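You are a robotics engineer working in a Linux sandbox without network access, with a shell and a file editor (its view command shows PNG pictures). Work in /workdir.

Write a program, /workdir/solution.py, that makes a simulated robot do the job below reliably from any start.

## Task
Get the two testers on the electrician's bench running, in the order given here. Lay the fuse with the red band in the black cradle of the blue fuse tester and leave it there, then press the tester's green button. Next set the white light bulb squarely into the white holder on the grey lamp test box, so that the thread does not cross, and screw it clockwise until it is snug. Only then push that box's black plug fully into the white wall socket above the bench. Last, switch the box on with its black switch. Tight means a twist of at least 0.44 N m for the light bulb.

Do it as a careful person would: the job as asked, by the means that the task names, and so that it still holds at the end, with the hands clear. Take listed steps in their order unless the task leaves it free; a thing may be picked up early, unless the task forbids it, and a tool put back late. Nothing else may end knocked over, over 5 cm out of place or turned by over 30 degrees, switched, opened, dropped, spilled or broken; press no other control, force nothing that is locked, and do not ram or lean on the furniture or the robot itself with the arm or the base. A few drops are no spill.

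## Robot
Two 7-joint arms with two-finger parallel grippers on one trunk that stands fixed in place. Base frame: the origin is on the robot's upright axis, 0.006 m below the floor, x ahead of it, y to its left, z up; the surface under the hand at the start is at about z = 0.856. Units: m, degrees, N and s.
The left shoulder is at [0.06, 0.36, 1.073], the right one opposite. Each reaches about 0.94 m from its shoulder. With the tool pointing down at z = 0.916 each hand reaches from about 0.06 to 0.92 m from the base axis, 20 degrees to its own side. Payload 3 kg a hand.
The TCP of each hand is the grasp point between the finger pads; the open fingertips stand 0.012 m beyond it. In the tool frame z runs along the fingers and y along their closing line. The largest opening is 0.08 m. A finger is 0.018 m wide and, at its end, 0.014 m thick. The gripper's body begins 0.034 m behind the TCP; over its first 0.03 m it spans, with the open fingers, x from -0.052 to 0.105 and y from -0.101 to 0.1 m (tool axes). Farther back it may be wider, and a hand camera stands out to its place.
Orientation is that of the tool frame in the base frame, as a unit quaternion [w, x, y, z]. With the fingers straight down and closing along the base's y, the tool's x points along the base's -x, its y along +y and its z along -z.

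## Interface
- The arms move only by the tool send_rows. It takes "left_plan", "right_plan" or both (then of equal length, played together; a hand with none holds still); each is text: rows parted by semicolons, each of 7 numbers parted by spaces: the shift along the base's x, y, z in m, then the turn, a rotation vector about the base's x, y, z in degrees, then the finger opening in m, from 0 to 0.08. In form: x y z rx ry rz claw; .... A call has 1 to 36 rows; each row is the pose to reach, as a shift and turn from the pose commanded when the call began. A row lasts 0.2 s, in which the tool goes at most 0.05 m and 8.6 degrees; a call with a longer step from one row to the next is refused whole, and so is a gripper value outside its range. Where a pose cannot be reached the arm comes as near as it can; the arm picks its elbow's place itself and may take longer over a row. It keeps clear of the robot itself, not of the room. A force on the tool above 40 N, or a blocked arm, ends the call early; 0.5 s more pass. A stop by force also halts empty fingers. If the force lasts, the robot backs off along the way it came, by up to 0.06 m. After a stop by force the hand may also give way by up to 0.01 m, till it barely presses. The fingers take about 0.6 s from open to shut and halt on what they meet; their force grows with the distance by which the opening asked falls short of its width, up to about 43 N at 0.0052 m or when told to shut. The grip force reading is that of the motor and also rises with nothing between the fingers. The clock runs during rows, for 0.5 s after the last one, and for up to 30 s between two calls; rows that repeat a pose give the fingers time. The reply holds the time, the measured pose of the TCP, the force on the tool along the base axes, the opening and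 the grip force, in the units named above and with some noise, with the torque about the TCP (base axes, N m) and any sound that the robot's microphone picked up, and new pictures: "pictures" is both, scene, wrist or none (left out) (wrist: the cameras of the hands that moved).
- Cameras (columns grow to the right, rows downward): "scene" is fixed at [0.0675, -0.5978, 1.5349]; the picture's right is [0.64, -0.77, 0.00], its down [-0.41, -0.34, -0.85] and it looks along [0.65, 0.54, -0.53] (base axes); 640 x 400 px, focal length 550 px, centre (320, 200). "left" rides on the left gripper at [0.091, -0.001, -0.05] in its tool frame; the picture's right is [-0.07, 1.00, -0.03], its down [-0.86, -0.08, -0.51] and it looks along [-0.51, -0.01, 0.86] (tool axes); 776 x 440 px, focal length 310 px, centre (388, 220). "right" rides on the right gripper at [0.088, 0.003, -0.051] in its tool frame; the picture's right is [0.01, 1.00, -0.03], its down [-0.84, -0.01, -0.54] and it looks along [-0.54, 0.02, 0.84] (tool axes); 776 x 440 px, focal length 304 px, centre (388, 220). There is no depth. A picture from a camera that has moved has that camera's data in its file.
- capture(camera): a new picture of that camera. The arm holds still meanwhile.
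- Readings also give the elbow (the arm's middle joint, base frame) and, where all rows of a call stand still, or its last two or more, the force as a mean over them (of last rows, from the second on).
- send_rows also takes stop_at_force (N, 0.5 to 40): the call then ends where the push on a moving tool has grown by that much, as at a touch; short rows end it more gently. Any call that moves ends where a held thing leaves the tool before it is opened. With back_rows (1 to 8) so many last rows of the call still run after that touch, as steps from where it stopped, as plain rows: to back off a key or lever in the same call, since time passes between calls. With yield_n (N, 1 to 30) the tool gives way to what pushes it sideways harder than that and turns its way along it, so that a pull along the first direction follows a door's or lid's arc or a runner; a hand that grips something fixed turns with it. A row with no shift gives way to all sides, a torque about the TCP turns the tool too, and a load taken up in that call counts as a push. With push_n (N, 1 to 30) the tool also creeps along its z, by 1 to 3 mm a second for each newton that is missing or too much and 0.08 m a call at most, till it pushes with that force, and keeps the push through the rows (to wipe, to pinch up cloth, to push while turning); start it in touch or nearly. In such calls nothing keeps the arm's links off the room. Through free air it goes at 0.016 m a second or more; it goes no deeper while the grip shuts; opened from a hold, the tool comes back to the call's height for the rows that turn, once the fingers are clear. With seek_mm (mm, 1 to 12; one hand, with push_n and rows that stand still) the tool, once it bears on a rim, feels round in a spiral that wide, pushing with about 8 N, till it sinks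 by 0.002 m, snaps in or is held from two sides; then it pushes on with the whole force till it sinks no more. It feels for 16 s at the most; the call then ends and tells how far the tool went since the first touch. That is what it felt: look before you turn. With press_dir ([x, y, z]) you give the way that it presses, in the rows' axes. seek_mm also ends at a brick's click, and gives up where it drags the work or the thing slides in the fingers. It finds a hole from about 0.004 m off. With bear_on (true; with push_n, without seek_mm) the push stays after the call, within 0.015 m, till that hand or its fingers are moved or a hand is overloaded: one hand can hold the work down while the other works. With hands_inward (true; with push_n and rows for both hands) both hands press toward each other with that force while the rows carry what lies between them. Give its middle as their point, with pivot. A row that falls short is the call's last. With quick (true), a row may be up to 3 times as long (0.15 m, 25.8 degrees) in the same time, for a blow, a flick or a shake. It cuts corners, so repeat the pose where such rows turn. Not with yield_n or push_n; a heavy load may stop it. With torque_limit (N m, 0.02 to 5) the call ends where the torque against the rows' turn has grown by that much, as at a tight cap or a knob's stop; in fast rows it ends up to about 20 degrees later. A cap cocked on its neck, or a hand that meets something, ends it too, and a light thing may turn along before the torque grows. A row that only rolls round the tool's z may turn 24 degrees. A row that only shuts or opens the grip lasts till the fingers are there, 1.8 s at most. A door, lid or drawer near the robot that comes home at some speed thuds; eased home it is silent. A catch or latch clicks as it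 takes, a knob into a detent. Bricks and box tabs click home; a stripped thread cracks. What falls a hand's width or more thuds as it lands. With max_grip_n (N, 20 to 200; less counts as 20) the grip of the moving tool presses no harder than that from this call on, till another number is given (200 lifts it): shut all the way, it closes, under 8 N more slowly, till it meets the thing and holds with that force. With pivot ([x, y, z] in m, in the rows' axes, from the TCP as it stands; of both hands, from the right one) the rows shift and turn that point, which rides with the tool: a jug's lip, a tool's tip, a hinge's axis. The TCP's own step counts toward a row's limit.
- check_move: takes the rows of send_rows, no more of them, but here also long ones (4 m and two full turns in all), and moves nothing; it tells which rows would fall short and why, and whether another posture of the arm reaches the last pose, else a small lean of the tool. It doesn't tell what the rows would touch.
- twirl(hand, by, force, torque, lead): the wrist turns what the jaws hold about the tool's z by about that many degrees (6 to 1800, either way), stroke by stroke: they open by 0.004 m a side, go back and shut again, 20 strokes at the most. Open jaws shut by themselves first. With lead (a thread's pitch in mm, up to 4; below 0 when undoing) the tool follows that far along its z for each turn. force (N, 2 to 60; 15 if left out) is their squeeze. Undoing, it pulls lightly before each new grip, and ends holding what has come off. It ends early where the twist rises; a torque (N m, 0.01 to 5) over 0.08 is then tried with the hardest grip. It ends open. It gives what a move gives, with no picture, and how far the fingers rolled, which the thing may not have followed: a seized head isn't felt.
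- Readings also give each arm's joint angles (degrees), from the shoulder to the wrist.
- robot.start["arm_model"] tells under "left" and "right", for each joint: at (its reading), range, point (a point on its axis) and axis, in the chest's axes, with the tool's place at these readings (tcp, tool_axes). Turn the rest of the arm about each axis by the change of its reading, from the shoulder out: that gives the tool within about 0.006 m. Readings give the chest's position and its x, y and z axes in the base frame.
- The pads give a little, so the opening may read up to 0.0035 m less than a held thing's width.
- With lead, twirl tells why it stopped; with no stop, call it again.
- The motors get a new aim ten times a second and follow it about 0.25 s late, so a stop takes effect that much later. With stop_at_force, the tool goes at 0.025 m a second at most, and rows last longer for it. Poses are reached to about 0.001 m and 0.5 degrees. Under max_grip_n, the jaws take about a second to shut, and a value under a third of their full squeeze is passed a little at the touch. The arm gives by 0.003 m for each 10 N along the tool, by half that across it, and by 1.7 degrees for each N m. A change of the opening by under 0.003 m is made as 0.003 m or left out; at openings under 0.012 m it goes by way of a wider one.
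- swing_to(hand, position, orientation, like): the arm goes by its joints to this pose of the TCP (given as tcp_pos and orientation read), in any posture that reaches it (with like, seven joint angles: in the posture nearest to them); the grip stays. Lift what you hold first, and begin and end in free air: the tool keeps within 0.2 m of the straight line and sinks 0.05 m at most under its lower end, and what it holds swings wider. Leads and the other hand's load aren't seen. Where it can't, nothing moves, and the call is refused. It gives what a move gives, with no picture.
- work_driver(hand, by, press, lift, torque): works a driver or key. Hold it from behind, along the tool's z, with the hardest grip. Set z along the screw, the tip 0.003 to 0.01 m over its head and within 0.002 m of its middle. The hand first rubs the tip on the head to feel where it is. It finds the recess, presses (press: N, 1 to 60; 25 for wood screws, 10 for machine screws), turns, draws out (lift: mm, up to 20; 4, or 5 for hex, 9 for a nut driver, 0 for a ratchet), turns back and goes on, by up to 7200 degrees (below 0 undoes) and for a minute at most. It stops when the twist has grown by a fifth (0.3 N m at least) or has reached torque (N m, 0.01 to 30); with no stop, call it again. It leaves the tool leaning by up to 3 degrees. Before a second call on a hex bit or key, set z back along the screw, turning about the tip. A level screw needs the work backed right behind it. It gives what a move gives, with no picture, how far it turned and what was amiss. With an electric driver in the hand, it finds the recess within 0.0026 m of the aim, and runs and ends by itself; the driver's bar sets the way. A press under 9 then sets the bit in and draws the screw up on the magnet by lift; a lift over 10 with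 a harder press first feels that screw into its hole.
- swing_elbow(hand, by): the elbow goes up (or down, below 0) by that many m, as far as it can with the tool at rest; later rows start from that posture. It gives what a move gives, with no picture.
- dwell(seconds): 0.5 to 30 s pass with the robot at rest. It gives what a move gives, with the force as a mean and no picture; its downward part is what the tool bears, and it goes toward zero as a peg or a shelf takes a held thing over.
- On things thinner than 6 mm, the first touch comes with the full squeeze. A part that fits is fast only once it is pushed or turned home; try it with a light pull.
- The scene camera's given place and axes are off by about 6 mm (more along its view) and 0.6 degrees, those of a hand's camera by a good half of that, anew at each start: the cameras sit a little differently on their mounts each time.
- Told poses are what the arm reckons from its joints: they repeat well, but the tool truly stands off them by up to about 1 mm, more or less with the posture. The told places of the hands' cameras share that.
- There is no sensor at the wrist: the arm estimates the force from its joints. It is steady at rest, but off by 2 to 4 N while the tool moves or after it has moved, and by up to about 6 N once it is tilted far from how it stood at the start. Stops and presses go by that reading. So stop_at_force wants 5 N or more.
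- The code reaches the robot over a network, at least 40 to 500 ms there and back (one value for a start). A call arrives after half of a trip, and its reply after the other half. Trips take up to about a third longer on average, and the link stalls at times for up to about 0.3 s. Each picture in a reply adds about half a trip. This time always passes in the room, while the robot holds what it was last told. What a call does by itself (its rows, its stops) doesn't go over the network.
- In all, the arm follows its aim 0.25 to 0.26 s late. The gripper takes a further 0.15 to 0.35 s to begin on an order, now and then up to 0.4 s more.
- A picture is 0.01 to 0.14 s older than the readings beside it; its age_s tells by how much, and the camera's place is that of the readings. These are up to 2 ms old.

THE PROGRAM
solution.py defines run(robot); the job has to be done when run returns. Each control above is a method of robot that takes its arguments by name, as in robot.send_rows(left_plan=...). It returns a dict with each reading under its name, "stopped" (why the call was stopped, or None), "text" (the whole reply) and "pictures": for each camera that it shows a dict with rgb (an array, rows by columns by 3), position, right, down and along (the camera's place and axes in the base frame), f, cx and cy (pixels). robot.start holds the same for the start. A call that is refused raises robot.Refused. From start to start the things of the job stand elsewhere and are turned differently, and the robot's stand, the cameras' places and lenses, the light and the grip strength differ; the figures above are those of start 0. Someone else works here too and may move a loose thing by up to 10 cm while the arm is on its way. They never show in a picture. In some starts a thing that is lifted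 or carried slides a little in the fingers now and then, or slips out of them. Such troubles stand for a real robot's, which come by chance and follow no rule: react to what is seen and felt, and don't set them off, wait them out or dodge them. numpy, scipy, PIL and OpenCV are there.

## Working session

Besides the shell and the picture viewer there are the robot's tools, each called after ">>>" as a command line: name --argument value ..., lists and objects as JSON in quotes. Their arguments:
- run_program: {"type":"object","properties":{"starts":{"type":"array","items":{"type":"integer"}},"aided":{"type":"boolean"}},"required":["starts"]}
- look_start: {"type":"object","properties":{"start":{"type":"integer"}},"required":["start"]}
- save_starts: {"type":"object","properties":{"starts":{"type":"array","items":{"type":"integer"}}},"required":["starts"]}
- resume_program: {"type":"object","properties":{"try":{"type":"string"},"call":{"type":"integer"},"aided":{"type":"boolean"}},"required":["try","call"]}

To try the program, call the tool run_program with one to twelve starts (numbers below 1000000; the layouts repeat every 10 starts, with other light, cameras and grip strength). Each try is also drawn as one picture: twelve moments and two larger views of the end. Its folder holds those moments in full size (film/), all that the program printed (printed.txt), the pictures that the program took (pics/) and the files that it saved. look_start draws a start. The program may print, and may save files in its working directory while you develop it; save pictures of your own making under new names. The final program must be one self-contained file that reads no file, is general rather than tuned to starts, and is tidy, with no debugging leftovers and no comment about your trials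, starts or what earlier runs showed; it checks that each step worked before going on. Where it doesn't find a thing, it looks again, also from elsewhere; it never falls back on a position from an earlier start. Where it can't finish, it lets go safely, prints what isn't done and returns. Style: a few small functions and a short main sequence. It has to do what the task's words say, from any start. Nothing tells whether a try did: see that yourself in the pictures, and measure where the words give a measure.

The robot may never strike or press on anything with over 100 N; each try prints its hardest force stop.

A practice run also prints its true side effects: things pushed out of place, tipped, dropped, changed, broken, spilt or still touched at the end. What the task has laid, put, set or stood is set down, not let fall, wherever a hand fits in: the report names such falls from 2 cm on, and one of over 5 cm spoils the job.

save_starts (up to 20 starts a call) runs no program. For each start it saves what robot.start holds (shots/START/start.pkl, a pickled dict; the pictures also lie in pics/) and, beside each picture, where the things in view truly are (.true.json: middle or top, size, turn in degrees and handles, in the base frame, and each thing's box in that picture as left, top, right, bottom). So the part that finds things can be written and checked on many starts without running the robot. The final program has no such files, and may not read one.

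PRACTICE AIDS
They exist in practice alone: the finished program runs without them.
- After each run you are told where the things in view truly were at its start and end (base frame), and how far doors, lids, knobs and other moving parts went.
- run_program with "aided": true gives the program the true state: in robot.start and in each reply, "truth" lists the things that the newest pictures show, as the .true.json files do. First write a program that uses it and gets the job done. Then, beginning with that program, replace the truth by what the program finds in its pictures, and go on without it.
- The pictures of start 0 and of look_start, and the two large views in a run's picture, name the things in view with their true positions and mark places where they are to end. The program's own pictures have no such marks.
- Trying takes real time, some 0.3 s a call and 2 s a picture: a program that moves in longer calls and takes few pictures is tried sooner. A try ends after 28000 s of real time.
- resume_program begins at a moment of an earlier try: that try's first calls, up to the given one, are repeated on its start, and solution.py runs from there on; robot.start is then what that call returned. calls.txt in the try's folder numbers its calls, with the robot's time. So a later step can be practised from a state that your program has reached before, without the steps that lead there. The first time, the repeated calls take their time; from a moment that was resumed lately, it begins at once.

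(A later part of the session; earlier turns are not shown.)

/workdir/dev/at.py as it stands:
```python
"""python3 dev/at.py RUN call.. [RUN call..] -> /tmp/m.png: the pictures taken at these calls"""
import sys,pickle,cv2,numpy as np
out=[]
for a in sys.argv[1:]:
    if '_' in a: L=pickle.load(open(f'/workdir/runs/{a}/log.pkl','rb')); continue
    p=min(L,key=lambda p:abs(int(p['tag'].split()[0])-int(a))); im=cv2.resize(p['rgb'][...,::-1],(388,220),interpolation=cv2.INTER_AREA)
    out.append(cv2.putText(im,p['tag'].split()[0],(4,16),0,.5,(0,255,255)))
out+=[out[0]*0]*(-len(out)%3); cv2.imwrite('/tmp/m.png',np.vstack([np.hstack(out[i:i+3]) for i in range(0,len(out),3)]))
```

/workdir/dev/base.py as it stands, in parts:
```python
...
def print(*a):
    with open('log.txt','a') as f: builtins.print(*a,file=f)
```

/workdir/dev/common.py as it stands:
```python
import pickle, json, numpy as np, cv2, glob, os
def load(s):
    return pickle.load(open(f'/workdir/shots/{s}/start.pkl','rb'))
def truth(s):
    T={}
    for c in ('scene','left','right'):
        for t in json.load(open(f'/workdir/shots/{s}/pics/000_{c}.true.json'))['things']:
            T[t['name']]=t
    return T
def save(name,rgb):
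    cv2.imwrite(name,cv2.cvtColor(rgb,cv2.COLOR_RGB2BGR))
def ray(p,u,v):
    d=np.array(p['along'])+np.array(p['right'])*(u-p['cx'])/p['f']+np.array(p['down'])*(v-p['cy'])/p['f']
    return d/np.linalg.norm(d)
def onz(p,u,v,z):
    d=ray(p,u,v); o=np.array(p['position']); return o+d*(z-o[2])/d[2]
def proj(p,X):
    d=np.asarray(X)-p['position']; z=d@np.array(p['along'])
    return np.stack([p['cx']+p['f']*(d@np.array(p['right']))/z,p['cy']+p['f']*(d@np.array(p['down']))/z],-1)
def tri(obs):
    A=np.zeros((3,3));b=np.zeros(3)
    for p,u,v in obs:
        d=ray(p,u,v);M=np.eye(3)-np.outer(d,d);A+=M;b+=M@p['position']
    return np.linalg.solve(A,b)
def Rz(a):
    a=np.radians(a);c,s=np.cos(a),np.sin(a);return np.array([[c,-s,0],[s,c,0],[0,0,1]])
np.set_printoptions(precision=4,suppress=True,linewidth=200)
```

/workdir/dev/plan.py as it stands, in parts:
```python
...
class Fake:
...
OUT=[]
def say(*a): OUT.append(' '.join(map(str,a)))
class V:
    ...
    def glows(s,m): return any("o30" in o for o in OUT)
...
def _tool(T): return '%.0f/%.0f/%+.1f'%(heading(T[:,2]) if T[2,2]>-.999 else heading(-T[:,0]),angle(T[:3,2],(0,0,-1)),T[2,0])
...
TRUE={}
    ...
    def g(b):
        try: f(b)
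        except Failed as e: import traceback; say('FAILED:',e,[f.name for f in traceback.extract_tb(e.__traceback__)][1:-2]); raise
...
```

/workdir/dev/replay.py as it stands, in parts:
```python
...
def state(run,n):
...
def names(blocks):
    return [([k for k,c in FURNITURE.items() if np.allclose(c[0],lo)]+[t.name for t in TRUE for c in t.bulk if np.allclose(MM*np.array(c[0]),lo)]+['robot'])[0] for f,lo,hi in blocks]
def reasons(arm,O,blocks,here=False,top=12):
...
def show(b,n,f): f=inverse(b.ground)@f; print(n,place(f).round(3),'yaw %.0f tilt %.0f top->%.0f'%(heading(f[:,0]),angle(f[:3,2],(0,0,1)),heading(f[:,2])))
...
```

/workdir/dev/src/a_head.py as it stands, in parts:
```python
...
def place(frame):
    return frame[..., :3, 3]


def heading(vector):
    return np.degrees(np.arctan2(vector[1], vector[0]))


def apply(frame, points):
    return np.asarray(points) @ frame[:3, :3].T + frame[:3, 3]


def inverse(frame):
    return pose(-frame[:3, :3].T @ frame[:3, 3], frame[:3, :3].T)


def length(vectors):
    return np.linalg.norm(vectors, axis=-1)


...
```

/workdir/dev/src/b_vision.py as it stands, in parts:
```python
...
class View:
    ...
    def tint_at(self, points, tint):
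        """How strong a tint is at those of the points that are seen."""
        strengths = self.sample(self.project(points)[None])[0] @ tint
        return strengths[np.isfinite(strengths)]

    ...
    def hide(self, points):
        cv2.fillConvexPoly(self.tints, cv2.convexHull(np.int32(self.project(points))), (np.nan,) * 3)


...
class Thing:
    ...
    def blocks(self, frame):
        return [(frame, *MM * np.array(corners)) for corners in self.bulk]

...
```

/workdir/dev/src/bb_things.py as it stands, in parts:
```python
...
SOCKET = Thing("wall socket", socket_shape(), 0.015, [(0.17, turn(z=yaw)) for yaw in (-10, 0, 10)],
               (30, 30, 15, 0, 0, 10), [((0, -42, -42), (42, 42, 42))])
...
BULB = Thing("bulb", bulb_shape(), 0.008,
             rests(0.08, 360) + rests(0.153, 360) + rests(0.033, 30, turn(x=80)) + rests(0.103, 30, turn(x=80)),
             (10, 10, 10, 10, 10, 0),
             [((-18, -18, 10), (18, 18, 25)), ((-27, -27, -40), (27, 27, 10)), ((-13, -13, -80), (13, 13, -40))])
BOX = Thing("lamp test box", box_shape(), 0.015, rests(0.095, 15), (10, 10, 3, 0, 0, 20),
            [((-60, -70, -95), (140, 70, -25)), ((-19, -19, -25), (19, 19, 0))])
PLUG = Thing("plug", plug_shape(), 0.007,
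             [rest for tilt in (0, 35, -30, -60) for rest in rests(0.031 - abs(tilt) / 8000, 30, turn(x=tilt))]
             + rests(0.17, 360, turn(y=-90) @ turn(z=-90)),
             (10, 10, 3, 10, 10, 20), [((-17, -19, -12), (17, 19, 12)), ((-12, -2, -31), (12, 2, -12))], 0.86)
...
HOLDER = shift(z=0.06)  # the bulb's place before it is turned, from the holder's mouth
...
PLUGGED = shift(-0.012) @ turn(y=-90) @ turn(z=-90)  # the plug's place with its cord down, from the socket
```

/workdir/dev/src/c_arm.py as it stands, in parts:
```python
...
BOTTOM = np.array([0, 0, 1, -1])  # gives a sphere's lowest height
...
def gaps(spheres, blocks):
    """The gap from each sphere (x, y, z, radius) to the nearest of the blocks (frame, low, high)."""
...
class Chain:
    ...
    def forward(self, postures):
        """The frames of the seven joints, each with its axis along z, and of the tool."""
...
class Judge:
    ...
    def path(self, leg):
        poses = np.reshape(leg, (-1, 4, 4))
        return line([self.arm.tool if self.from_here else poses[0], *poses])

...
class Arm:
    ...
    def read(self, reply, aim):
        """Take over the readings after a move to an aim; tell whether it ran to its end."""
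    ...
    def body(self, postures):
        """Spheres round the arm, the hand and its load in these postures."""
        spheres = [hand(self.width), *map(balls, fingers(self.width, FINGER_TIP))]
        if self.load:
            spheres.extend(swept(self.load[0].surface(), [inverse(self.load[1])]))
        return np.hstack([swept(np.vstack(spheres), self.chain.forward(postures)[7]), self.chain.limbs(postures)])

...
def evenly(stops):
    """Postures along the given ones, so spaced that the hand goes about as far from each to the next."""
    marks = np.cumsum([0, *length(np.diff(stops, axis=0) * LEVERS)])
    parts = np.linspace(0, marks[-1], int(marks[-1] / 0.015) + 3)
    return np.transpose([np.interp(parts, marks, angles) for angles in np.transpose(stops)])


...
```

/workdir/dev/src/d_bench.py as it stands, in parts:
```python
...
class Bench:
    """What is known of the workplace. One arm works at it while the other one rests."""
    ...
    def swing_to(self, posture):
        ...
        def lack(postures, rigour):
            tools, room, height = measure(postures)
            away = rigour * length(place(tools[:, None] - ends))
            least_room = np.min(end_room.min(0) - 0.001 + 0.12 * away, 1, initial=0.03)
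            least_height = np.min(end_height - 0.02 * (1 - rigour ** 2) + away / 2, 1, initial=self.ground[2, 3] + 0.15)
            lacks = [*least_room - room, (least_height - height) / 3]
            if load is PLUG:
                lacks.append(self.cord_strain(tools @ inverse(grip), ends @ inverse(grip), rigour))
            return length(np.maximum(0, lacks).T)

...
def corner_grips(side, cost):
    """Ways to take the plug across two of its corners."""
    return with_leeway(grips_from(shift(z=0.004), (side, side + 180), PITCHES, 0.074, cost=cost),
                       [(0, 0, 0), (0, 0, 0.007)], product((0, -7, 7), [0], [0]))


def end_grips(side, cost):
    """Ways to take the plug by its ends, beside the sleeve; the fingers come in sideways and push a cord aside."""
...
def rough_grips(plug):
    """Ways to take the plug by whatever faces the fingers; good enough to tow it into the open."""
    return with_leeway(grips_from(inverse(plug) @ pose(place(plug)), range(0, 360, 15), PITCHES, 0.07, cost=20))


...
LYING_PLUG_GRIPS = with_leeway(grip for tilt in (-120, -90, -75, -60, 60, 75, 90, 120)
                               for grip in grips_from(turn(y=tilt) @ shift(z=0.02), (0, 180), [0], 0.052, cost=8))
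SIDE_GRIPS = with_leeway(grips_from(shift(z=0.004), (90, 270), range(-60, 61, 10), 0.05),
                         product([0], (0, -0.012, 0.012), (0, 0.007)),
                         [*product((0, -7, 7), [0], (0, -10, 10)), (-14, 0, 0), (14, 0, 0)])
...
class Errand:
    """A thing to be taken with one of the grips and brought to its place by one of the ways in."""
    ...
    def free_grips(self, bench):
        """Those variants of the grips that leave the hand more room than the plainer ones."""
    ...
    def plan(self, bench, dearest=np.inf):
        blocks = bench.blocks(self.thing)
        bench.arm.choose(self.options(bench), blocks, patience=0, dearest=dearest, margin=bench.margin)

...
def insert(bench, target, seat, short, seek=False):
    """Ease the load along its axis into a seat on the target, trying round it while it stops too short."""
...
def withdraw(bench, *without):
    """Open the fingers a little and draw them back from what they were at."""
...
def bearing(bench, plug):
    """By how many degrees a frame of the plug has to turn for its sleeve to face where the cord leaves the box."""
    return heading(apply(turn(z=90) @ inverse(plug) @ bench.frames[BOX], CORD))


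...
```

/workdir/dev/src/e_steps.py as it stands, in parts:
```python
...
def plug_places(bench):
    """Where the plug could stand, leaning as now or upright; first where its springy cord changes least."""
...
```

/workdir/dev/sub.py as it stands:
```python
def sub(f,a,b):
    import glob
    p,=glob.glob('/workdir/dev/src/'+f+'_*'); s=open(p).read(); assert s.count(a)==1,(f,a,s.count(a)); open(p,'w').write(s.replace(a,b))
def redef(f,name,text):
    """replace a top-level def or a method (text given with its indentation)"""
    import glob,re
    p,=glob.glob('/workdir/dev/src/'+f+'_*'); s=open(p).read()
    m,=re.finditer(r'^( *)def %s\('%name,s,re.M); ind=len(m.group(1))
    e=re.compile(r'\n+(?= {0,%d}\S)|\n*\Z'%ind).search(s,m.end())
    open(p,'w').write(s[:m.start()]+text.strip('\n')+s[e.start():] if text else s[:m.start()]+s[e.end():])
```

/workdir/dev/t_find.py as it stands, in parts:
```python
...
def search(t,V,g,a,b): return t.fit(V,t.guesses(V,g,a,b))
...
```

```bash
cd /workdir; cat > dev/t_swing.py <<'E'
"""python3 dev/t_swing.py RUN FIT first last [LOAD] : model clearance (things at their true places) along the logged swing postures"""
import sys,re; sys.path.insert(0,'/workdir/dev')
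from replay import *
run=sys.argv[1]; b,F=state(run,int(sys.argv[2])); Q=[]
TH={t.name:t for t in vars(plan).values() if isinstance(t,Thing)}
kind,name,fr,V=F[int(sys.argv[2])]; load=None
if kind=='held':
    b.frames[TH[name]]=fr
    if len(sys.argv)>5: load=TH[name]; b.arm.load=load,inverse(fr)@b.arm.tool
    elif name=='plug': b.frames[PLUG]=b.frames[SOCKET]@PLUGGED
log=open(glob.glob('/workdir/runs/%s*'%run)[0]+'/log.txt').read()
m=re.search(r'## plug_in call (\d+)',log)
if m and int(m[1])<int(sys.argv[3]): b.frames[BULB]=b.frames[BOX]@HOLDER
for l in log.split('\n'):
    m=re.match(r'.(\d+) \w+ (.) t .* w (\S+) q \[([^]]*)\]',l)
    if m and int(sys.argv[3])<=int(m[1])<=int(sys.argv[4]): Q.append((m[1],np.radians(eval(m[4])),float(m[3]))); side=m[2]
if side=='l': b.arm,b.idle=b.idle,b.arm
arm=b.arm
L=pickle.load(open(glob.glob('/workdir/runs/%s*'%run)[0]+'/log.pkl','rb'))
bl=b.blocks(load); N=names(bl)
for (n0,a,w),(n,c,w) in zip(Q,Q[1:]):
    arm.width=w; S=arm.body(np.linspace(a,c,12)); g=np.array([gaps(S,[x]) for x in bl]); o=np.argsort(g.min((1,2)))[:3]
    T=arm.chain.forward(c[None])[7][0]; sph=lambda i: apply(inverse(T),S[-1][g[i].min(0).argmin()][:3]).round(2)
    print(n,np.degrees(c).round(),plan._tool(T),[(N[i][:8],round(1000*g[i].min()),sph(i).tolist()) for i in o[:3]])
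E
python3 dev/t_swing.py 073_start156 32 171 175 2>&1 | tail -20 | cut -c1-220;  python3 dev/t_swing.py 073_start148 30 156 158 L 2>&1 | tail -20 | cut -c1-220; python3 dev/tr.py 073_start148 2>&1 | tail -12 | cut -c1-200; sed -n '/^class Thing/,$p' dev/src/b_vision.py; python3 dev/at.py 073_start148 153 157 160 2>&1 | tail -1
```

```text
172 [ -59.   33.   50.  132.  162.   78. -198.] -3/108/-0.9 [('bulb', -8, [-0.01, 0.09, -0.1]), ('plug', 4, [0.01, 0.03, 0.01]), ('bulb', 4, [-0.01, 0.09, -0.06])]
173 [ -52.   28.   41.  127.  143.   75. -174.] 18/110/-0.9 [('bulb', -8, [0.01, 0.09, -0.06]), ('bulb', 1, [0.01, 0.09, -0.06]), ('parts bi', 3, [-0.0, 0.0, -0.27])]
174 [ -41.   23.   29.  120.  108.   68. -140.] 49/94/-1.0 [('bulb', -5, [0.01, 0.09, -0.04]), ('bulb', -1, [0.01, 0.09, -0.08]), ('plug', 1, [0.01, -0.09, -0.04])]
175 [ -40.   22.   28.  119.  102.   65. -133.] 51/88/-1.0 [('plug', -1, [-0.01, -0.09, -0.04]), ('bulb', 8, [0.01, 0.09, -0.04]), ('lamp tes', 15, [0.09, 0.0, -0.07])]
158 [  6.  16.   0. 124. -44.  43. -59.] -73/29/+0.5 [('socket p', -8, [-0.04, 0.03, 0.02]), ('lamp tes', -3, [0.01, -0.04, 0.01]), ('bench', 8, [-0.04, -0.02, 0.02])]
073_start148
   bulb [31] -2 z0.9040 [113] -1 z0.9160 [120] -13 z0.8770 [157] -12 z0.8880 [160] -11 z0.9060 [162] -12 z0.8960 [169] -11 z0.8760 [187] -10 z0.8870 [190] -11 z0.8960 [198] -10 z0.8760 [219] -11 z0.88
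    box [0] 7 (0.782 -0.414) [160] 7 (0.787 -0.414) [190] 7 (0.790 -0.414) [273] 9 (0.790 -0.414) [373] -2 (0.793 -0.431) [396] -1 (0.792 -0.431)
class Thing:
    name: str
    shape: Shape
    grain: float  # the step of a search for it
    rests: list  # the heights and turns in which it may lie
    slack: tuple  # how far it may be off such a rest, in mm and degrees
    bulk: list  # the corners of blocks that enclose it, in mm
    lookalike: float = 0  # the score that other things may reach with its shape

    def blocks(self, frame):
        return [(frame, *MM * np.array(corners)) for corners in self.bulk]

    def surface(self):
        return balls(np.vstack([lattice(*MM * np.array(corners), 0.03) for corners in self.bulk]))

    def contrast(self, frame, view, offsets):
        """How well the main part stands out from its surround, with the frame shifted by each offset."""
        samples, outward = self.shape.outline(place(inverse(frame) @ view.camera), self.shape.main)
        if len(samples) == 0:
            return np.zeros(len(offsets))
        spread = np.searchsorted(np.cumsum(samples[:, 15]), np.linspace(0, 0.95, 20) * samples[:, 15].sum())
        inside, outside = (view.sample(view.project(offsets[:, None] + apply(frame, probes[spread])))
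                           for probes in (samples[:, :3] + way * self.grain * outward for way in (-1, 1)))
        steps = np.tanh((inside - outside) @ samples[0, 12:15] / 2)
        return np.where(np.isfinite(steps), steps, 0.3).mean(1)

    def guesses(self, views, ground, low, high):
        """The likeliest frames within a rectangle on the ground frame."""
        offsets = lattice((-0.06, -0.06, 0), (0.06, 0.06, 0), self.grain)
        for height, turned in self.rests:
            frames = [ground @ pose(middle) @ turned for middle in lattice((*low, height), (*high, height), 0.115)]
            scores = np.array([sum(self.contrast(frame, view, offsets) for view in views) for frame in frames])
            for tile in np.argsort(-scores.max(1))[:2 + len(frames) // 20]:
                yield pose(offsets[scores[tile].argmax()]) @ frames[tile]

    def fit(self, views, guesses):
        """The best match that one of the guessed frames leads to, whichever way round."""
        matches = []
        for frame in guesses:
            scale = max(view.focal / length(place(frame - view.camera)) for view in views)
            matches.append(self.shape.fit(frame, views, self.slack, 1.5 * self.grain * scale))
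        frames = [match.frame for match in sorted(matches, key=lambda match: -match.evidence)[:4]]
        frames += [frames[0] @ turn(z=yaw) for yaw in (90, 180, 270)]
        return best_of(self.shape.fit(frame, views, self.slack) for frame in frames)

    def fit_in_hand(self, view, tool, grip, play):
        """The match between the fingers: as gripped, give or take some degrees of play, unless it clearly has moved."""
        def likelihood(match):
            slide, pivot = difference(tool, match.frame @ grip)
            return match.score() - 10 * length(slide) - length(pivot) / 130

        fit = partial(self.shape.fit, views=[view], axes=grip[:3, :3])
        changes = product(lattice((-0.007, 0, -0.007), (0.007, 0, 0.007), 0.007), range(-28, 29, 14))
        stayed = best_of(fit(tool @ inverse(grip), slack=(1.1, 0.7, 1.1, 0.7, play, 0.7), widest=n) for n in (8, 20))
        moved = max((fit(tool @ pose(slide) @ turn(y=pivot) @ inverse(grip), slack=(4, 1.5, 4, 3, 5, 3), widest=20)
                     for slide, pivot in changes), key=likelihood)
        return moved if likelihood(moved) > 1.3 * likelihood(stayed) + 0.07 else stayed
```

View /tmp/m.png

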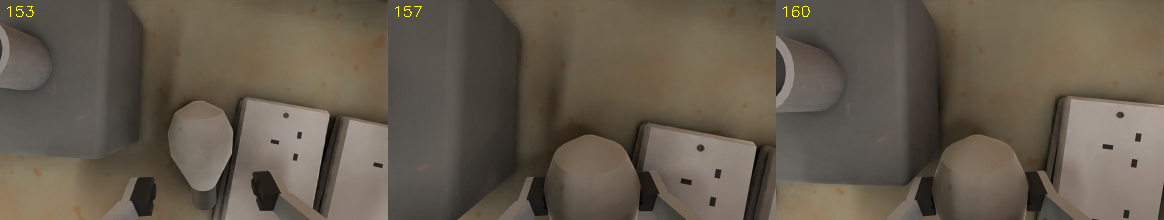

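```bash
cd /workdir; cat dev/pp; cat dev/plan.py | head -120; grep -n 'gaps(' dev/src/*.py dev/*.py | cut -c1-140
```

```text
#!/bin/bash
# usage: dev/pp STEPS cases...   (offline planner on two cores)
s=$1; shift; printf '%s\n' "$@" | timeout ${T:-560} xargs -P2 -n1 python3 /workdir/dev/plan.py $s 2>&1 | grep -v "^ \|^Trace"
"""offline planner test: python3 dev/plan.py STEP[,STEP] START|rN ...   (kinematic fake robot, true frames)"""
import sys,time; sys.path.insert(0,'/workdir/dev')
import os; os.environ['OMP_NUM_THREADS']=os.environ['OPENBLAS_NUM_THREADS']='1'
from common import *
for _f in ('a','b','bb','c','d','e'): exec(open(glob.glob('/workdir/dev/src/%s_*'%_f)[0]).read())
def layouts():
    if os.path.exists('/workdir/dev/layouts.pkl'): return pickle.load(open('/workdir/dev/layouts.pkl','rb'))
    out={}
    for d in glob.glob('/workdir/runs/015*'):
        T=pickle.load(open(d+'/log.pkl','rb'))[-1]['truth']; t=T['lamp test box socket']
        G=pose(t['centre'])@turn(z=t['yaw']+90)@shift(-.011,0,-.17); z=G[2,3]; F={}
        t=T['red fuse']; F['FUSE']=pose(t['centre'])@turn(z=t['yaw'])
        for c in('blue','yellow'): t=T[c+' fuse']; F[c.upper()+'_FUSE']=pose(t['centre'])@turn(z=t['yaw'])
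        t=T['fuse cradle']; F['TESTER']=pose(t['top'])@turn(z=t['yaw']+90)@shift(.085,-.046,.008)
        t=T['light bulb']; F['BULB']=shift(*t['centre'][:2],z+.08)
        t=T['lamp test box']; F['BOX']=pose(t['centre'])@turn(z=t['yaw'])@shift(-.04,0,.0475)
        t=T['lamp test box plug']; F['PLUG']=pose(t['centre'])@turn(z=t['yaw'])@shift(z=.0095)
        out[int(d.split('start')[1])%10]={k:inverse(G)@v for k,v in F.items()}
    pickle.dump(out,open('/workdir/dev/layouts.pkl','wb')); return out
LAY=layouts()
LAY[3]['PLUG']=shift(-.035,.063,.029)@turn(z=118)@turn(x=-12)@turn(y=-4); LAY[4]['PLUG']=LAY[4]['PLUG']@turn(x=21); LAY[7]['PLUG']=LAY[7]['PLUG']@turn(y=-10)
def case(name):
    if name[0]!='r':
        t=truth(name)['lamp test box socket']; F=dict(LAY[int(name)%10])
        return pose(t['centre'])@turn(z=t['yaw']+90)@shift(-.011,0,-.17),F
    r=np.random.default_rng(int(name[1:])); u=r.uniform; yaw=u(-7,7)
    G=shift(u(.79,.92)+yaw*.008,u(-.47,-.36)+yaw*.016,u(.84,.865))@turn(z=yaw); F=dict(LAY[r.integers(10)])
    while True:
        B=shift(u(-.21,-.07),u(.03,.33),.095)@turn(z=u(-180,180) if os.environ.get('ANY') else u(-185,15))@shift(-.04); c=apply(B,lattice((-.06,-.07,0),(.14,.07,0)))
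        if c[:,0].max()>.035 or c[:,0].min()<-.315 or c[:,1].max()>.44: continue
        bl=[(B,*MM*np.array(BOX.bulk[0]))]; ex=apply(B,(.14,0,-.064))
        P=shift(u(-.24,-.02) if u()<.5 else u(-.045,-.02),u(-.2,.3),.031)@turn(z=u(-180,180))@turn(x=r.choice([0,0,u(-20,20)]))
        if clearance(balls([place(P)]),bl)<.045 or not .08<length(place(P)-ex)<.32: continue
        U=shift(u(-.3,-.05),u(-.1,.45),.08)
        if clearance(balls([place(U)-(0,0,.03)]),bl)<.06 or length(place(U-P)[:2])<.09: continue
        F.update(BOX=B,PLUG=P,BULB=U); return G,F
class Fake:
    class Refused(Exception): pass
    def __init__(s):
        s.start=load(0); s.r={k:v for k,v in s.start.items() if k!='pictures'}; s.n=0
        s.ch={d:Chain(s.start['arm_model'][d],pose(s.start['chest position'])) for d in('left','right')}; s.cmd={d:s.ch[d].forward([np.radians(s.r[d+'_joint angles'])])[7,0] for d in s.ch}
        for d in s.ch: s.put(d,np.radians(s.r[d+'_joint angles']))
        s.start=dict(s.r)
    def put(s,d,q,stopped=None):
        T=s.ch[d].forward([q])[7,0]; x,y,z,w=Rotation.from_matrix(T[:3,:3]).as_quat(); s.n+=1
        s.r.update({d+'_joint angles':np.degrees(q),d+'_tcp_pos':place(T),d+'_orientation':[w,x,y,z],'stopped':stopped,'heard':'click snap'}); return s.r
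    def swing_to(s,hand,position,orientation,like): s.cmd[hand]=s.ch[hand].forward([np.radians(like)])[7,0]; return s.put(hand,np.radians(like))
    def send_rows(s,**k):
        d='left' if 'left_plan' in k else 'right'; q=np.radians(s.r[d+'_joint angles']); C=s.cmd[d]
        for row in k[d+'_plan'].split(';'):
            v=np.array(row.split(),float); s.cmd[d]=pose(place(C)+v[:3],(turn(*v[3:6])@C)[:3,:3]); (n,),ok=s.ch[d].solve(s.cmd[d],q[None])
            if not ok.all(): say('SHORT')
            else: q=n
        s.r[d+'_gripper_width']=v[6] or s.w
        return s.put(d,q)
class Done(BaseException): pass
OUT=[]
def say(*a): OUT.append(' '.join(map(str,a)))
class V:
    def __init__(s,arm): s.camera=arm.tool@pose(CAMERA)
    def glows(s,m): return any("o30" in o for o in OUT)
Arm.look=lambda a:V(a)
def _tool(T): return '%.0f/%.0f/%+.1f'%(heading(T[:,2]) if T[2,2]>-.999 else heading(-T[:,0]),angle(T[:3,2],(0,0,-1)),T[2,0])
_choose=Arm.choose
def choose(arm,options,blocks,*a,**k):
    t=time.time(); options=list(options); o,q=_choose(arm,options,blocks,*a,**k)
    if len(o.poses)>1 and not k.get('from_here') and 'patience' not in k and not arm.load: say('[c%.1f %s>%s gap%s o%.0f %.0fs]'%(o.cost,_tool(o.poses[1]),_tool([*o.poses,*o.later][-1]),'/'.join('%.0f'%(1000*hand_clearance(line([P[0],*P]),o.opening,blocks)) for P in(o.poses,o.later) if len(P)),1000*o.opening,time.time()-t)); LAST.append((arm,o,q,blocks))
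    return o,q
Arm.choose=choose; LAST=[]
_route=Arm.route
def route(arm,goal,lack):
    n=[0,1]; t=time.time()
    def l(s,rigour): n[:]=n[0]+1,rigour; return lack(s,rigour)
    try: S=_route(arm,goal,l)
    except Blocked: say('NOROUTE',np.degrees([arm.joints,goal]).round().astype(int).tolist()); raise
    if n[1]<1 or arm.load: say('<%s%d r%.2f s%d d%.0f %.0fs>'%('L' if arm.load else '',*n,len(S),np.abs(goal-arm.joints).sum(),time.time()-t))
    return S
Arm.route=route
TRUE={}
def _fit(thing,views,guesses): return Match(100,.9,TRUE[thing])
REAL_FIT=Thing.fit; Thing.__repr__=lambda t:t.name; Thing.fit=_fit; Thing.guesses=lambda t,*a:[TRUE[t]]
Bench.confirm=lambda b,t,v,*a:b.frames[t]
def check_load(arm,play=1): return Match(99,1,arm.tool@inverse(arm.load[1])),None
def insert(bench,target,seat,*a,**k): bench.arm.move(seat@bench.arm.load[1]); raise Done
_let=let_go
def let_go(bench):
    arm=bench.arm; t=arm.load[0]; F=arm.tool@inverse(arm.load[1]); F[2,3]+=bench.ground[2,3]-apply(F,t.shape.samples[:,:3])[:,2].min(); arm.move(F@arm.load[1])
    if t is BOX and length(place(F-TRUE[t]))>.06: R=inverse(TRUE[t])@TRUE[PLUG]; R[0,3]+=.04; TRUE[PLUG]=F@R@shift(z=-.007)@turn(x=-45)
    TRUE[t]=F; F=inverse(bench.ground)@F; say('put',t.name,place(F)[:2].round(2),'%.0f'%heading(F[:,0])); _let(bench)
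_feel=Arm.feel
def feel(arm,goal,force,*a):
    if force==15:
        M=goal@inverse(arm.aim); c=TRUE[BOX]@shift(.04); say('slide %.0fdeg'%heading(M[:,0]),place(inverse(c)@M@c).round(3)[:2])
        for t in(BOX,BULB): TRUE[t]=M@TRUE[t]
    return _feel(arm,goal,force,*a)
Arm.feel=feel
_shed=shed_the_cord
def shed_the_cord(b):
    _shed(b); F=b.arm.tool@inverse(b.arm.load[1]); say('shed %.0f'%bearing(b,F),_tool(b.arm.tool))
def everything(b):
    r=b.arm.robot; b.locate(SOCKET,35,3); b.park(); say('first',r.n)
    for f,w,t,F in((fit_the_bulb,.057,BULB,TRUE[BOX]@HOLDER),(plug_in,.04,PLUG,TRUE[SOCKET]@PLUGGED)):
        r.w=w
        try: f(b)
        except Done: b.arm.load=None; withdraw(b,t); TRUE[t]=b.frames[t]=F
    r.w=.013; switch_on(b)
def test(name,step):
    G,F=case(name); robot=Fake(); b=Bench(robot); b.ground=G; OUT.clear(); LAST.clear()
    TRUE.update({globals()[k]:G@v for k,v in F.items()}); TRUE[SOCKET]=G@shift(z=.17)
    if step in('plug','switch'): TRUE[BULB]=TRUE[BOX]@HOLDER
    if step=='switch': TRUE[PLUG]=TRUE[SOCKET]@PLUGGED
    r=np.random.default_rng(abs(int(name.lstrip('r'))))
    if step=='lying': h,t=BULB.rests[1+r.integers(12)]; TRUE[BULB]=raised(pose(place(TRUE[BULB])),h-.08)@t
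    if step.startswith('rolled'):
        r=np.random.default_rng([int(name.lstrip('r')),int(step[6:])]); step='lying'; b.frames=dict(TRUE); bl=b.blocks(BULB,'bench',FUSE); h,t=BULB.rests[2+r.integers(12)]
        free=lambda M:clearance(balls(apply(M,BULB.shape.samples[::7,:3])),bl)>0 and (inverse(G)@M)[0,3]>-.56 and (inverse(G)@M)[1,3]>-.33
        while True:
            f=r.uniform(); p=place(TRUE[BULB])*f+(1-f)*place(TRUE[BOX])+r.normal(0,.03,3); p[2]=G[2,3]+.031; M=pose(p)@turn(z=r.uniform(0,360))@turn(x=r.choice([78,87]))@turn(z=r.uniform(0,360))
            if free(M): break
        d=pose(apply(turn(z=r.uniform(0,360)),(.002,0,0)))
dev/src/c_arm.py:27:def gaps(spheres, blocks):
dev/src/c_arm.py:37:    return gaps(spheres, blocks).min()
dev/src/d_bench.py:62:            return arm.chain.forward(postures)[7], gaps(spheres, blocks).T, (spheres @ BOTTOM).min(1)
dev/t_swing.py:22:    arm.width=w; S=arm.body(np.linspace(a,c,12)); g=np.array([gaps(S,[x]) for x in bl]); o=np.argsort(g.min((1,2)))[:3]
```

```bash
cd /workdir; sed -n '120,200p' dev/plan.py; ls shots | tr '\n' ' '; cp -r dev/src dev/src_073
```

```text
        d=pose(apply(turn(z=r.uniform(0,360)),(.002,0,0)))
        for _ in range(r.integers(100)):
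            if free(d@M): M=d@M
        TRUE[BULB]=M; TRUE[FUSE]=TRUE[TESTER]@CRADLE; M=inverse(G)@M; say('bulb',place(M)[:2].round(3),'%.0f'%heading(M[:,2]))
    if step.startswith('moved'):
        r=np.random.default_rng([int(name.lstrip('r')),int(step[5:])]); step='fuse'; b.frames=dict(TRUE); bl=b.blocks(FUSE,'bench')
        while True:
            M=pose(apply(turn(z=r.uniform(0,360)),(r.uniform(.04,.1),0,0)))@TRUE[FUSE]@turn(z=r.uniform(-40,40))
            if clearance(balls(apply(M,lattice((-.025,-.009,0),(.025,.009,0),.01))),bl)>.008 and (inverse(G)@M)[0,3]>-.56: break
        TRUE[FUSE]=M; M=inverse(G)@M; say('fuse',place(M)[:2].round(3),'%.0f'%heading(M[:,0]))
    b.frames=dict(TRUE); robot.w=dict(fuse=.0155,bulb=.057,lying=.057,plug=.04,switch=.013,button=0,room=.04,all=.04)[step]
    for a in(b.arm,b.idle): a.move(rest_pose(a))
    if step=='button': b.use('left')
    f=dict(fuse=lay_the_fuse,button=press_the_button,bulb=fit_the_bulb,lying=fit_the_bulb,plug=plug_in,switch=switch_on,all=everything)[step]
    def g(b):
        try: f(b)
        except Failed as e: import traceback; say('FAILED:',e,[f.name for f in traceback.extract_tb(e.__traceback__)][1:-2]); raise
    t=time.time()
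    try: ok=not persist(g,b,int(os.environ.get('A',1)))
    except Done: ok=True
    d=lambda k:'%s(%.2f,%.2f,%.0f)'%(k.lower(),*place(F[k])[:2],heading(F[k][:,0]))
    print('ok ' if ok else 'BAD',name,step,*(map(d,('BOX','PLUG','BULB')) if not ok or os.environ.get('V') else ()),*OUT,'calls',robot.n,'%.0fs'%(time.time()-t),flush=True); return b
if __name__=='__main__':
    for step in sys.argv[1].split(','):
        for n in sys.argv[2:]: test(n,step)
0 1 10 1020 1022 11 12 123457 13 14 15 16 17 18 19 2 21 23 24 26 27 28 3 31 33 34 36 37 38 4 48 5 500025 58 6 7 777774 8 9 999999 
```

```bash
cd /workdir; python3 - <<'E'
s=open('dev/plan.py').read()
s=s.replace("def everything(b):","""_swing_to=Bench.swing_to
def swing_to(b,posture):
    a=b.arm
    if os.environ.get('DUMP'):
        with open('/tmp/swings_%d.pkl'%os.getpid(),'ab') as f: pickle.dump(dict(tag=' '.join(sys.argv[1:]),side=a.side,joints=a.joints,idle=b.idle.joints,width=a.width,load=a.load and (a.load[0].name,a.load[1]),ground=b.ground,frames={t.name:F for t,F in b.frames.items()},goal=posture,back=a.way_back,screwed=b.screwed),f)
    _swing_to(b,posture)
Bench.swing_to=swing_to
def everything(b):""",1)
s=s.replace("except Done: b.arm.load=None; withdraw(b,t); TRUE[t]=b.frames[t]=F","except Done: b.arm.load=None; withdraw(b,t); TRUE[t]=b.frames[t]=F; b.screwed=260")
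open('dev/plan.py','w').write(s)
E
rm -f /tmp/swings_*; export DUMP=1; (T=1500 dev/pp all 0 1 2 3 4 5 6 7 8 9 10 11 12 13 14 15 16 17 18 19 26 28 36 38 48 58 > /tmp/all_old.txt;  dev/pp fuse 0 1 2 3 4 5 6 7 8 9 > /tmp/fuse_old.txt; T=900 dev/pp rolled1 0 1 2 3 4 5 6 7 8 9 > /tmp/rolled_old.txt) & sleep 570; cut -c1-60 /tmp/all_old.txt | tail -30
```

```text
BAD 0 all box(-0.21,0.22,-0) plug(-0.17,-0.01,145) bulb(-0.2
BAD 1 all box(-0.09,0.33,-105) plug(-0.03,0.07,-59) bulb(-0.
BAD 2 all box(-0.16,0.09,-172) plug(-0.10,-0.18,-135) bulb(-
BAD 3 all box(-0.16,0.19,-1) plug(-0.04,0.06,119) bulb(-0.27
BAD 5 all box(-0.21,0.18,-44) plug(-0.22,-0.12,52) bulb(-0.2
BAD 4 all box(-0.06,0.33,-141) plug(-0.02,0.06,14) bulb(-0.2
BAD 6 all box(-0.16,0.12,2) plug(-0.08,-0.01,-88) bulb(-0.27
BAD 7 all box(-0.07,0.28,-122) plug(-0.03,0.07,-18) bulb(-0.
BAD 9 all box(-0.20,0.19,-86) plug(-0.05,-0.12,155) bulb(-0.
BAD 10 all box(-0.21,0.22,-0) plug(-0.17,-0.01,145) bulb(-0.
BAD 8 all box(-0.17,0.04,10) plug(-0.03,0.18,115) bulb(-0.26
BAD 11 all box(-0.09,0.33,-105) plug(-0.03,0.07,-59) bulb(-0
BAD 12 all box(-0.16,0.09,-172) plug(-0.10,-0.18,-135) bulb(
BAD 13 all box(-0.16,0.19,-1) plug(-0.04,0.06,119) bulb(-0.2
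BAD 15 all box(-0.21,0.18,-44) plug(-0.22,-0.12,52) bulb(-0.
BAD 14 all box(-0.06,0.33,-141) plug(-0.02,0.06,14) bulb(-0.
BAD 16 all box(-0.16,0.12,2) plug(-0.08,-0.01,-88) bulb(-0.2
BAD 17 all box(-0.07,0.28,-122) plug(-0.03,0.07,-18) bulb(-0
BAD 18 all box(-0.17,0.04,10) plug(-0.03,0.18,115) bulb(-0.2
BAD 19 all box(-0.20,0.19,-86) plug(-0.05,-0.12,155) bulb(-0
BAD 26 all box(-0.16,0.12,2) plug(-0.08,-0.01,-88) bulb(-0.2
BAD 36 all box(-0.16,0.12,2) plug(-0.08,-0.01,-88) bulb(-0.2
BAD 28 all box(-0.17,0.04,10) plug(-0.03,0.18,115) bulb(-0.2
BAD 38 all box(-0.17,0.04,10) plug(-0.03,0.18,115) bulb(-0.2
BAD 58 all box(-0.17,0.04,10) plug(-0.03,0.18,115) bulb(-0.2
BAD 48 all box(-0.17,0.04,10) plug(-0.03,0.18,115) bulb(-0.2
```

```bash
cd /workdir; cut -c1-400 /tmp/all_old.txt | head -3; cut -c1-300 /tmp/fuse_old.txt | head -3; cut -c1-300 /tmp/rolled_old.txt | head -3; pgrep -fa plan.py | head
```

```text
BAD 0 all box(-0.21,0.22,-0) plug(-0.17,-0.01,145) bulb(-0.26,0.40,-7) first 12 [c1.6 30/30/-0.5>-63/30/-0.5 gap34/18 o80 2s] <L47 r1.00 s4 d1 0s> [c0.8 62/30/-0.5>7/60/+0.9 gap27/33 o50 1s] shed 3 62/30/-0.5 <L30 r1.00 s3 d4 0s> calls 75 7s
BAD 1 all box(-0.09,0.33,-105) plug(-0.03,0.07,-59) bulb(-0.28,0.38,2) first 11 [c3.0 90/50/-0.8>-22/50/-0.8 gap29/14 o80 2s] <L1009 r0.78 s4 d6 3s> <534 r0.88 s4 d1 0s> [c6.5 -7/24/+0.3>-2/110/+0.9 gap8/7 o50 0s] shed -3 -31/62/+0.8 <L93 r1.00 s5 d6 0s> <1147 r0.78 s8 d6 3s> calls 81 15s
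BAD 2 all box(-0.16,0.09,-172) plug(-0.10,-0.18,-135) bulb(-0.29,0.39,6) first 13 [c1.4 60/20/-0.3>-8/20/-0.3 gap59/19 o80 2s] <L681 r0.88 s4 d3 2s> [c1.8 39/30/+0.5>24/90/-0.0 gap28/9 o52 1s] shed -4 39/30/+0.5 <L44 r1.00 s3 d5 0s> calls 67 10s
BAD 1 fuse box(-0.09,0.33,-105) plug(-0.03,0.07,-59) bulb(-0.28,0.38,2) calls 14 1s
BAD 0 fuse box(-0.21,0.22,-0) plug(-0.17,-0.01,145) bulb(-0.26,0.40,-7) calls 14 1s
BAD 3 fuse box(-0.16,0.19,-1) plug(-0.04,0.06,119) bulb(-0.27,0.38,3) calls 12 1s
ok  1 lying bulb [-0.28   0.398] -81 [c3.0 101/28/+0.5>-22/50/-0.8 gap16/14 o80 0s] <L69 r1.00 s5 d3 0s> calls 25 2s
ok  0 lying bulb [-0.259  0.397] -85 [c2.1 101/28/+0.5>27/50/-0.8 gap18/13 o80 1s] <L189 r1.00 s6 d5 0s> calls 33 2s
ok  2 lying bulb [-0.268  0.252] 87 [c1.9 -114/49/+0.7>22/40/-0.6 gap12/48 o80 1s] <L2095 r0.61 s9 d4 8s> calls 32 11s
```

```bash
cd /workdir; python3 - <<'E'
s=open('dev/plan.py').read()
s=s.replace("    def glows(s,m)","    def hide(s,p): pass\n    def tint_at(s,p,c): return np.ones(1)\n    def glows(s,m)",1)
s=s.replace("except Failed as e: import traceback; say('FAILED:'","except Exception as e: import traceback; say('FAILED:'",1)
open('dev/plan.py','w').write(s)
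E
rm -f /tmp/swings_*; export DUMP=1; T=1500 dev/pp all 0 1 2 3 4 5 6 7 8 9 10 11 12 13 14 15 16 17 18 19 26 28 36 38 48 58 > /tmp/all_old.txt;  dev/pp fuse 0 1 2 3 4 5 6 7 8 9 > /tmp/fuse_old.txt; T=900 dev/pp rolled1 0 1 2 3 4 5 6 7 8 9 > /tmp/rolled_old.txt; cat /tmp/*_old.txt | cut -c1-3 | sort | uniq -c;  grep BAD /tmp/*_old.txt | cut -c1-500
```

```text
     46 ok 
```

```bash
cd /workdir; cat /tmp/swings_*.pkl > dev/swings.pkl; cat > dev/t_route.py <<'E'
"""python3 dev/t_route.py PART NPARTS [ids]: plans the recorded swings; prints the closest new approach of each"""
import sys; sys.path.insert(0,'/workdir/dev')
from replay import *
def corpus():
    f=open('/workdir/dev/swings.pkl','rb')
    while True:
        try: yield pickle.load(f)
        except EOFError: return
TH={t.name:t for t in vars(plan).values() if isinstance(t,Thing)}; b=Bench(Fake()); arms={a.side:a for a in(b.arm,b.idle)}
def setup(c):
    b.arm=arms[c['side']]; b.idle=arms['left' if c['side']=='right' else 'right']; a=b.arm
    a.joints,b.idle.joints,a.width,a.way_back,b.screwed,b.ground=c['joints'],c['idle'],c['width'],c['back'],c['screwed'],c['ground']
    a.load=c['load'] and (TH[c['load'][0]],c['load'][1]); b.frames={TH[k]:v for k,v in c['frames'].items()}; TRUE.update(b.frames); a.random=np.random.default_rng(0); return a
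if __name__=='__main__':
  for i,c in enumerate(corpus()):
    if i%int(sys.argv[2])!=int(sys.argv[1]) or sys.argv[3:] and str(i) not in sys.argv[3:]: continue
    a=setup(c); P=[]; a.swing=P.extend; plan.OUT.clear(); t=time.time()
    try: plan._swing_to(b,c['goal'])
    except Blocked: print(i,c['tag'].replace(' ','_'),-99,0,'%.1f'%(time.time()-t),'BLOCKED',flush=True); continue
    t=time.time()-t; load=a.load[0] if a.load else None
    if b.screwed: b.frames[BULB]=b.frames[BOX]@HOLDER
    bl=b.blocks(load); S=a.body(evenly([a.joints,*P])); g=np.array([np.reshape(gaps(S,[x]),S.shape[:2]) for x in bl]); e=np.minimum(g[:,0],g[:,-1])[:,None]
    g=np.where(g<e-.004,g,.099); k=np.unravel_index(g.argmin(),g.shape)
    print(i,c['tag'].replace(' ','_'),'%.0f'%min(99,1000*g.min()),len(P),'%.1f'%t,names(bl)[k[0]].replace(' ','_'),'s%d/%d'%(k[2],S.shape[1]),'end%.0f'%(1000*e.min()),*plan.OUT,flush=True)
E
cat > dev/rr <<'E'
#!/bin/bash
# dev/rr NAME : route benchmark
cd /workdir; o=/tmp/rr_$1; shift; (python3 dev/t_route.py 0 2 $@ > $o.0 2>&1 & python3 dev/t_route.py 1 2 $@ > $o.1 2>&1; wait); sort -n $o.0 $o.1 > $o
awk '{n++; c+=$4; t+=$5; for(k=0;k<=12;k+=2) if($3<k) h[k]++; if($3==-99) b++} END{printf "n %d calls %d time %.0f blocked %d  below:",n,c,t,b; for(k=0;k<=12;k+=2) printf " %d:%d",k,h[k]; print ""}' $o
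E
chmod +x dev/rr; dev/rr old; sort -k3 -n /tmp/rr_old | head -30 | cut -c1-120
```

```text
n 775 calls 2385 time 369 blocked 0  below: 0:2 2:5 4:7 6:7 8:17 10:23 12:37
437 all_18 -4 11 3.9 wall_socket s113/156 end-5 <L1590 r0.69 s9 d5 4s>
614 all_58 -4 10 3.0 wall_socket s113/156 end-5 <L1540 r0.69 s8 d5 3s>
154 all_6 1 9 0.9 bulb s71/156 end2 <L341 r1.00 s5 d8 1s>
489 all_26 1 9 0.6 bulb s71/156 end2 <L322 r1.00 s5 d8 1s>
762 rolled1_7 1 5 0.7 red_fuse s164/187 end-3 <L463 r0.88 s5 d4 1s>
389 all_16 2 9 0.7 wall_socket s146/156 end2 <L341 r1.00 s5 d8 1s>
539 all_36 2 9 0.5 wall_socket s146/156 end2 <L322 r1.00 s5 d8 1s>
202 all_8 6 10 24.6 bulb s80/156 end9 <L5330 r0.20 s7 d8 25s>
514 all_28 6 10 26.0 bulb s80/156 end9 <L5330 r0.20 s7 d8 26s>
589 all_48 6 10 28.5 bulb s80/156 end9 <L5330 r0.20 s7 d8 28s>
615 all_58 6 2 0.0 drawer_cabinet s64/130 end-6
718 rolled1_3 6 2 0.0 drawer_cabinet s84/187 end-1 <L37 r1.00 s3 d1 0s>
729 rolled1_4 6 3 0.0 junction_boxes s137/187 end2 <L12 r1.00 s2 d2 0s>
390 all_16 7 5 0.4 parts_bin s84/130 end6
438 all_18 7 2 0.0 drawer_cabinet s64/130 end-6
490 all_26 7 6 0.4 parts_bin s84/130 end6
741 rolled1_5 7 3 0.4 drawer_cabinet s128/130 end8
706 rolled1_1 8 5 0.1 drawer_cabinet s83/187 end-1 <L69 r1.00 s5 d3 0s>
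723 rolled1_3 8 5 0.1 drawer_cabinet s82/187 end1 <L25 r1.00 s3 d7 0s>
745 rolled1_5 8 4 0.1 lamp_test_box s77/187 end0 <L56 r1.00 s4 d4 0s>
311 all_13 9 3 0.1 bulb s111/130 end9
559 all_38 9 5 2.9 drawer_cabinet s83/187 end10 <L1554 r0.69 s5 d2 3s>
564 all_38 9 13 15.9 drawer_cabinet s87/156 end9 <L3755 r0.38 s11 d8 16s>
19 all_0 10 4 0.0 plug s64/130 end13
201 all_8 10 3 0.1 drawer_cabinet s84/130 end8
254 all_10 10 4 0.0 plug s64/130 end13
436 all_18 10 2 0.4 drawer_cabinet s84/130 end9
513 all_28 10 3 0.1 drawer_cabinet s84/130 end8
588 all_48 10 3 0.1 drawer_cabinet s84/130 end8
613 all_58 10 3 0.3 drawer_cabinet s84/130 end9
```

```bash
cd /workdir; python3 - <<'E'
import sys; sys.path.insert(0,'dev')
from sub import *
redef('c','gaps','''def gaps(spheres, blocks):
    """The gaps between each of the blocks (frame, low, high) and each sphere (x, y, z, radius)."""
    (frames, low, high), flat = map(np.float32, zip(*blocks)), np.float32(spheres.reshape(-1, 4).T).copy()
    local = frames[:, :3, :3].swapaxes(1, 2) @ (flat[:3] - frames[:, :3, 3:])
    out = np.maximum(low[..., None] - local, local - high[..., None])
    distances = np.linalg.norm(np.maximum(out, 0), axis=1) + np.minimum(out.max(1), 0)
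    return (distances - flat[3]).reshape(-1, *spheres.shape[:-1])
''')
sub('d','''            return arm.chain.forward(postures)[7], gaps(spheres, blocks).T, (spheres @ BOTTOM).min(1)
''','''            return arm.chain.forward(postures)[7], gaps(spheres, blocks), (spheres @ BOTTOM).min(1)
''')
sub('d','''            away = rigour * length(place(tools[:, None] - ends))
            least_room = np.min(end_room.min(0) - 0.001 + 0.12 * away, 1, initial=0.03)
''','''            away = np.float32(rigour * length(place(tools[:, None] - ends)))
            floor = np.minimum(end_room, end_room.min((0, 2), keepdims=True).clip(float(0.012 - 0.0012 / rigour)))
            least_room = np.min(floor[:, None] + (0.12 * away[..., None] - 0.001), 2, initial=0.03)
''')
sub('d','''lacks = [*least_room - room, (least''','''lacks = [*(least_room - room).max(0).T, (least''')
E
python3 -c "import numpy; print(numpy.__version__)"; dev/rr new;  sort -k3 -n /tmp/rr_new | head -30 | cut -c1-120
```

```text
2.3.5
n 775 calls 2393 time 423 blocked 0  below: 0:0 2:0 4:0 6:0 8:7 10:12 12:19
202 all_8 6 10 27.4 bulb s80/156 end9 <L5372 r0.20 s7 d8 27s>
437 all_18 6 15 19.1 lamp_test_box s77/156 end-5 <L4736 r0.26 s12 d5 19s>
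514 all_28 6 10 24.8 bulb s80/156 end9 <L5372 r0.20 s7 d8 25s>
589 all_48 6 10 29.3 bulb s80/156 end9 <L5372 r0.20 s7 d8 29s>
154 all_6 7 9 1.2 parts_bin s84/156 end2 <L341 r1.00 s6 d8 1s>
614 all_58 7 12 12.6 bulb s80/156 end-5 <L4171 r0.29 s10 d5 13s>
729 rolled1_4 7 4 0.0 junction_boxes s137/187 end2 <L24 r1.00 s3 d2 0s>
489 all_26 8 10 0.7 parts_bin s84/156 end2 <L395 r1.00 s6 d8 1s>
539 all_36 8 9 0.8 parts_bin s84/156 end2 <L420 r1.00 s6 d8 1s>
389 all_16 9 9 1.2 parts_bin s84/156 end2 <L368 r1.00 s6 d8 1s>
564 all_38 9 13 14.5 drawer_cabinet s87/156 end9 <L3755 r0.38 s11 d8 14s>
723 rolled1_3 9 5 0.3 drawer_cabinet s82/187 end1 <L85 r1.00 s4 d7 0s>
19 all_0 10 4 0.0 plug s64/130 end13
254 all_10 10 4 0.0 plug s64/130 end13
132 all_5 11 8 1.2 wall_socket s7/156 end9 <L217 r1.00 s6 d7 1s>
266 all_11 11 8 0.7 drawer_cabinet s87/187 end10 <L369 r1.00 s4 d6 1s>
436 all_18 11 3 0.6 drawer_cabinet s84/130 end9
741 rolled1_5 11 4 1.0 drawer_cabinet s84/130 end8 <669 r0.88 s4 d6 1s>
745 rolled1_5 11 5 0.1 drawer_cabinet s83/187 end0 <L76 r1.00 s5 d4 0s>
155 all_6 12 5 0.8 bulb s68/130 end6
174 all_7 12 7 0.9 drawer_cabinet s83/187 end10 <L463 r0.88 s5 d5 1s>
311 all_13 12 3 0.2 bulb s111/130 end9
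362 all_15 12 3 0.1 drawer_cabinet s83/187 end10 <L59 r1.00 s4 d1 0s>
390 all_16 12 5 0.5 bulb s68/130 end6
415 all_17 12 6 0.6 drawer_cabinet s84/156 end9 <L190 r1.00 s5 d5 1s>
540 all_36 12 5 0.4 bulb s68/130 end6
613 all_58 12 3 0.5 drawer_cabinet s84/130 end9
652 fuse_3 12 3 0.1 fuse_tester s121/142 end12 <L68 r1.00 s4 d2 0s>
712 rolled1_2 12 8 2.8 lamp_test_box s173/187 end7 <L1260 r0.78 s7 d4 3s>
774 rolled1_9 12 14 6.9 drawer_cabinet s83/187 end3 <L2012 r0.69 s13 d6 7s>
```

```bash
cd /workdir; cat > /tmp/t1.py <<'E'
import sys; sys.path.insert(0,'/workdir/dev')
from replay import *
b,F=state('073_start158',39); b.frames[BULB]=TRUE[BULB]=b.frames[BOX]@HOLDER; b.screwed=260
show(b,'plug',b.frames[PLUG]); show(b,'box',b.frames[BOX]); print(place(b.ground),heading(b.ground[:,0]),'bearing',bearing(b,b.frames[PLUG]))
for name,G in dict(side=SIDE_GRIPS,c1=corner_grips(40,0),c2=corner_grips(-40,0),e0=end_grips(0,0),e1=end_grips(180,0),ly=LYING_PLUG_GRIPS,rough=rough_grips(b.frames[PLUG])).items():
    e=Errand(PLUG,G,[]); O=list(e.free_grips(b)); print(name,len(O)); reasons(b.arm,O,b.blocks(PLUG),top=4)
P=plug_places(b); print(len(P))
E
python3 /tmp/t1.py 2>&1 | tail -40 | cut -c1-220
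```

```text
plug [-0.026  0.16   0.026] yaw 132 tilt 56 top->104
box [-0.171  0.043  0.096] yaw 9 tilt 0 top->0
[ 0.9118 -0.4695  0.8508] -2.024720843147437 bearing -117.18160136886382
side 2
  -54/39/-0.0>-54/39/-0.0 {'OK 16/16 limb drawer cabinet 44 gap 3': 1}
  -54/39/+0.0>-54/39/+0.0 {'OK 40/40 limb bench 74 gap 3': 1}
c1 0
c2 0
e0 0
e1 0
ly 0
rough 0
347
```

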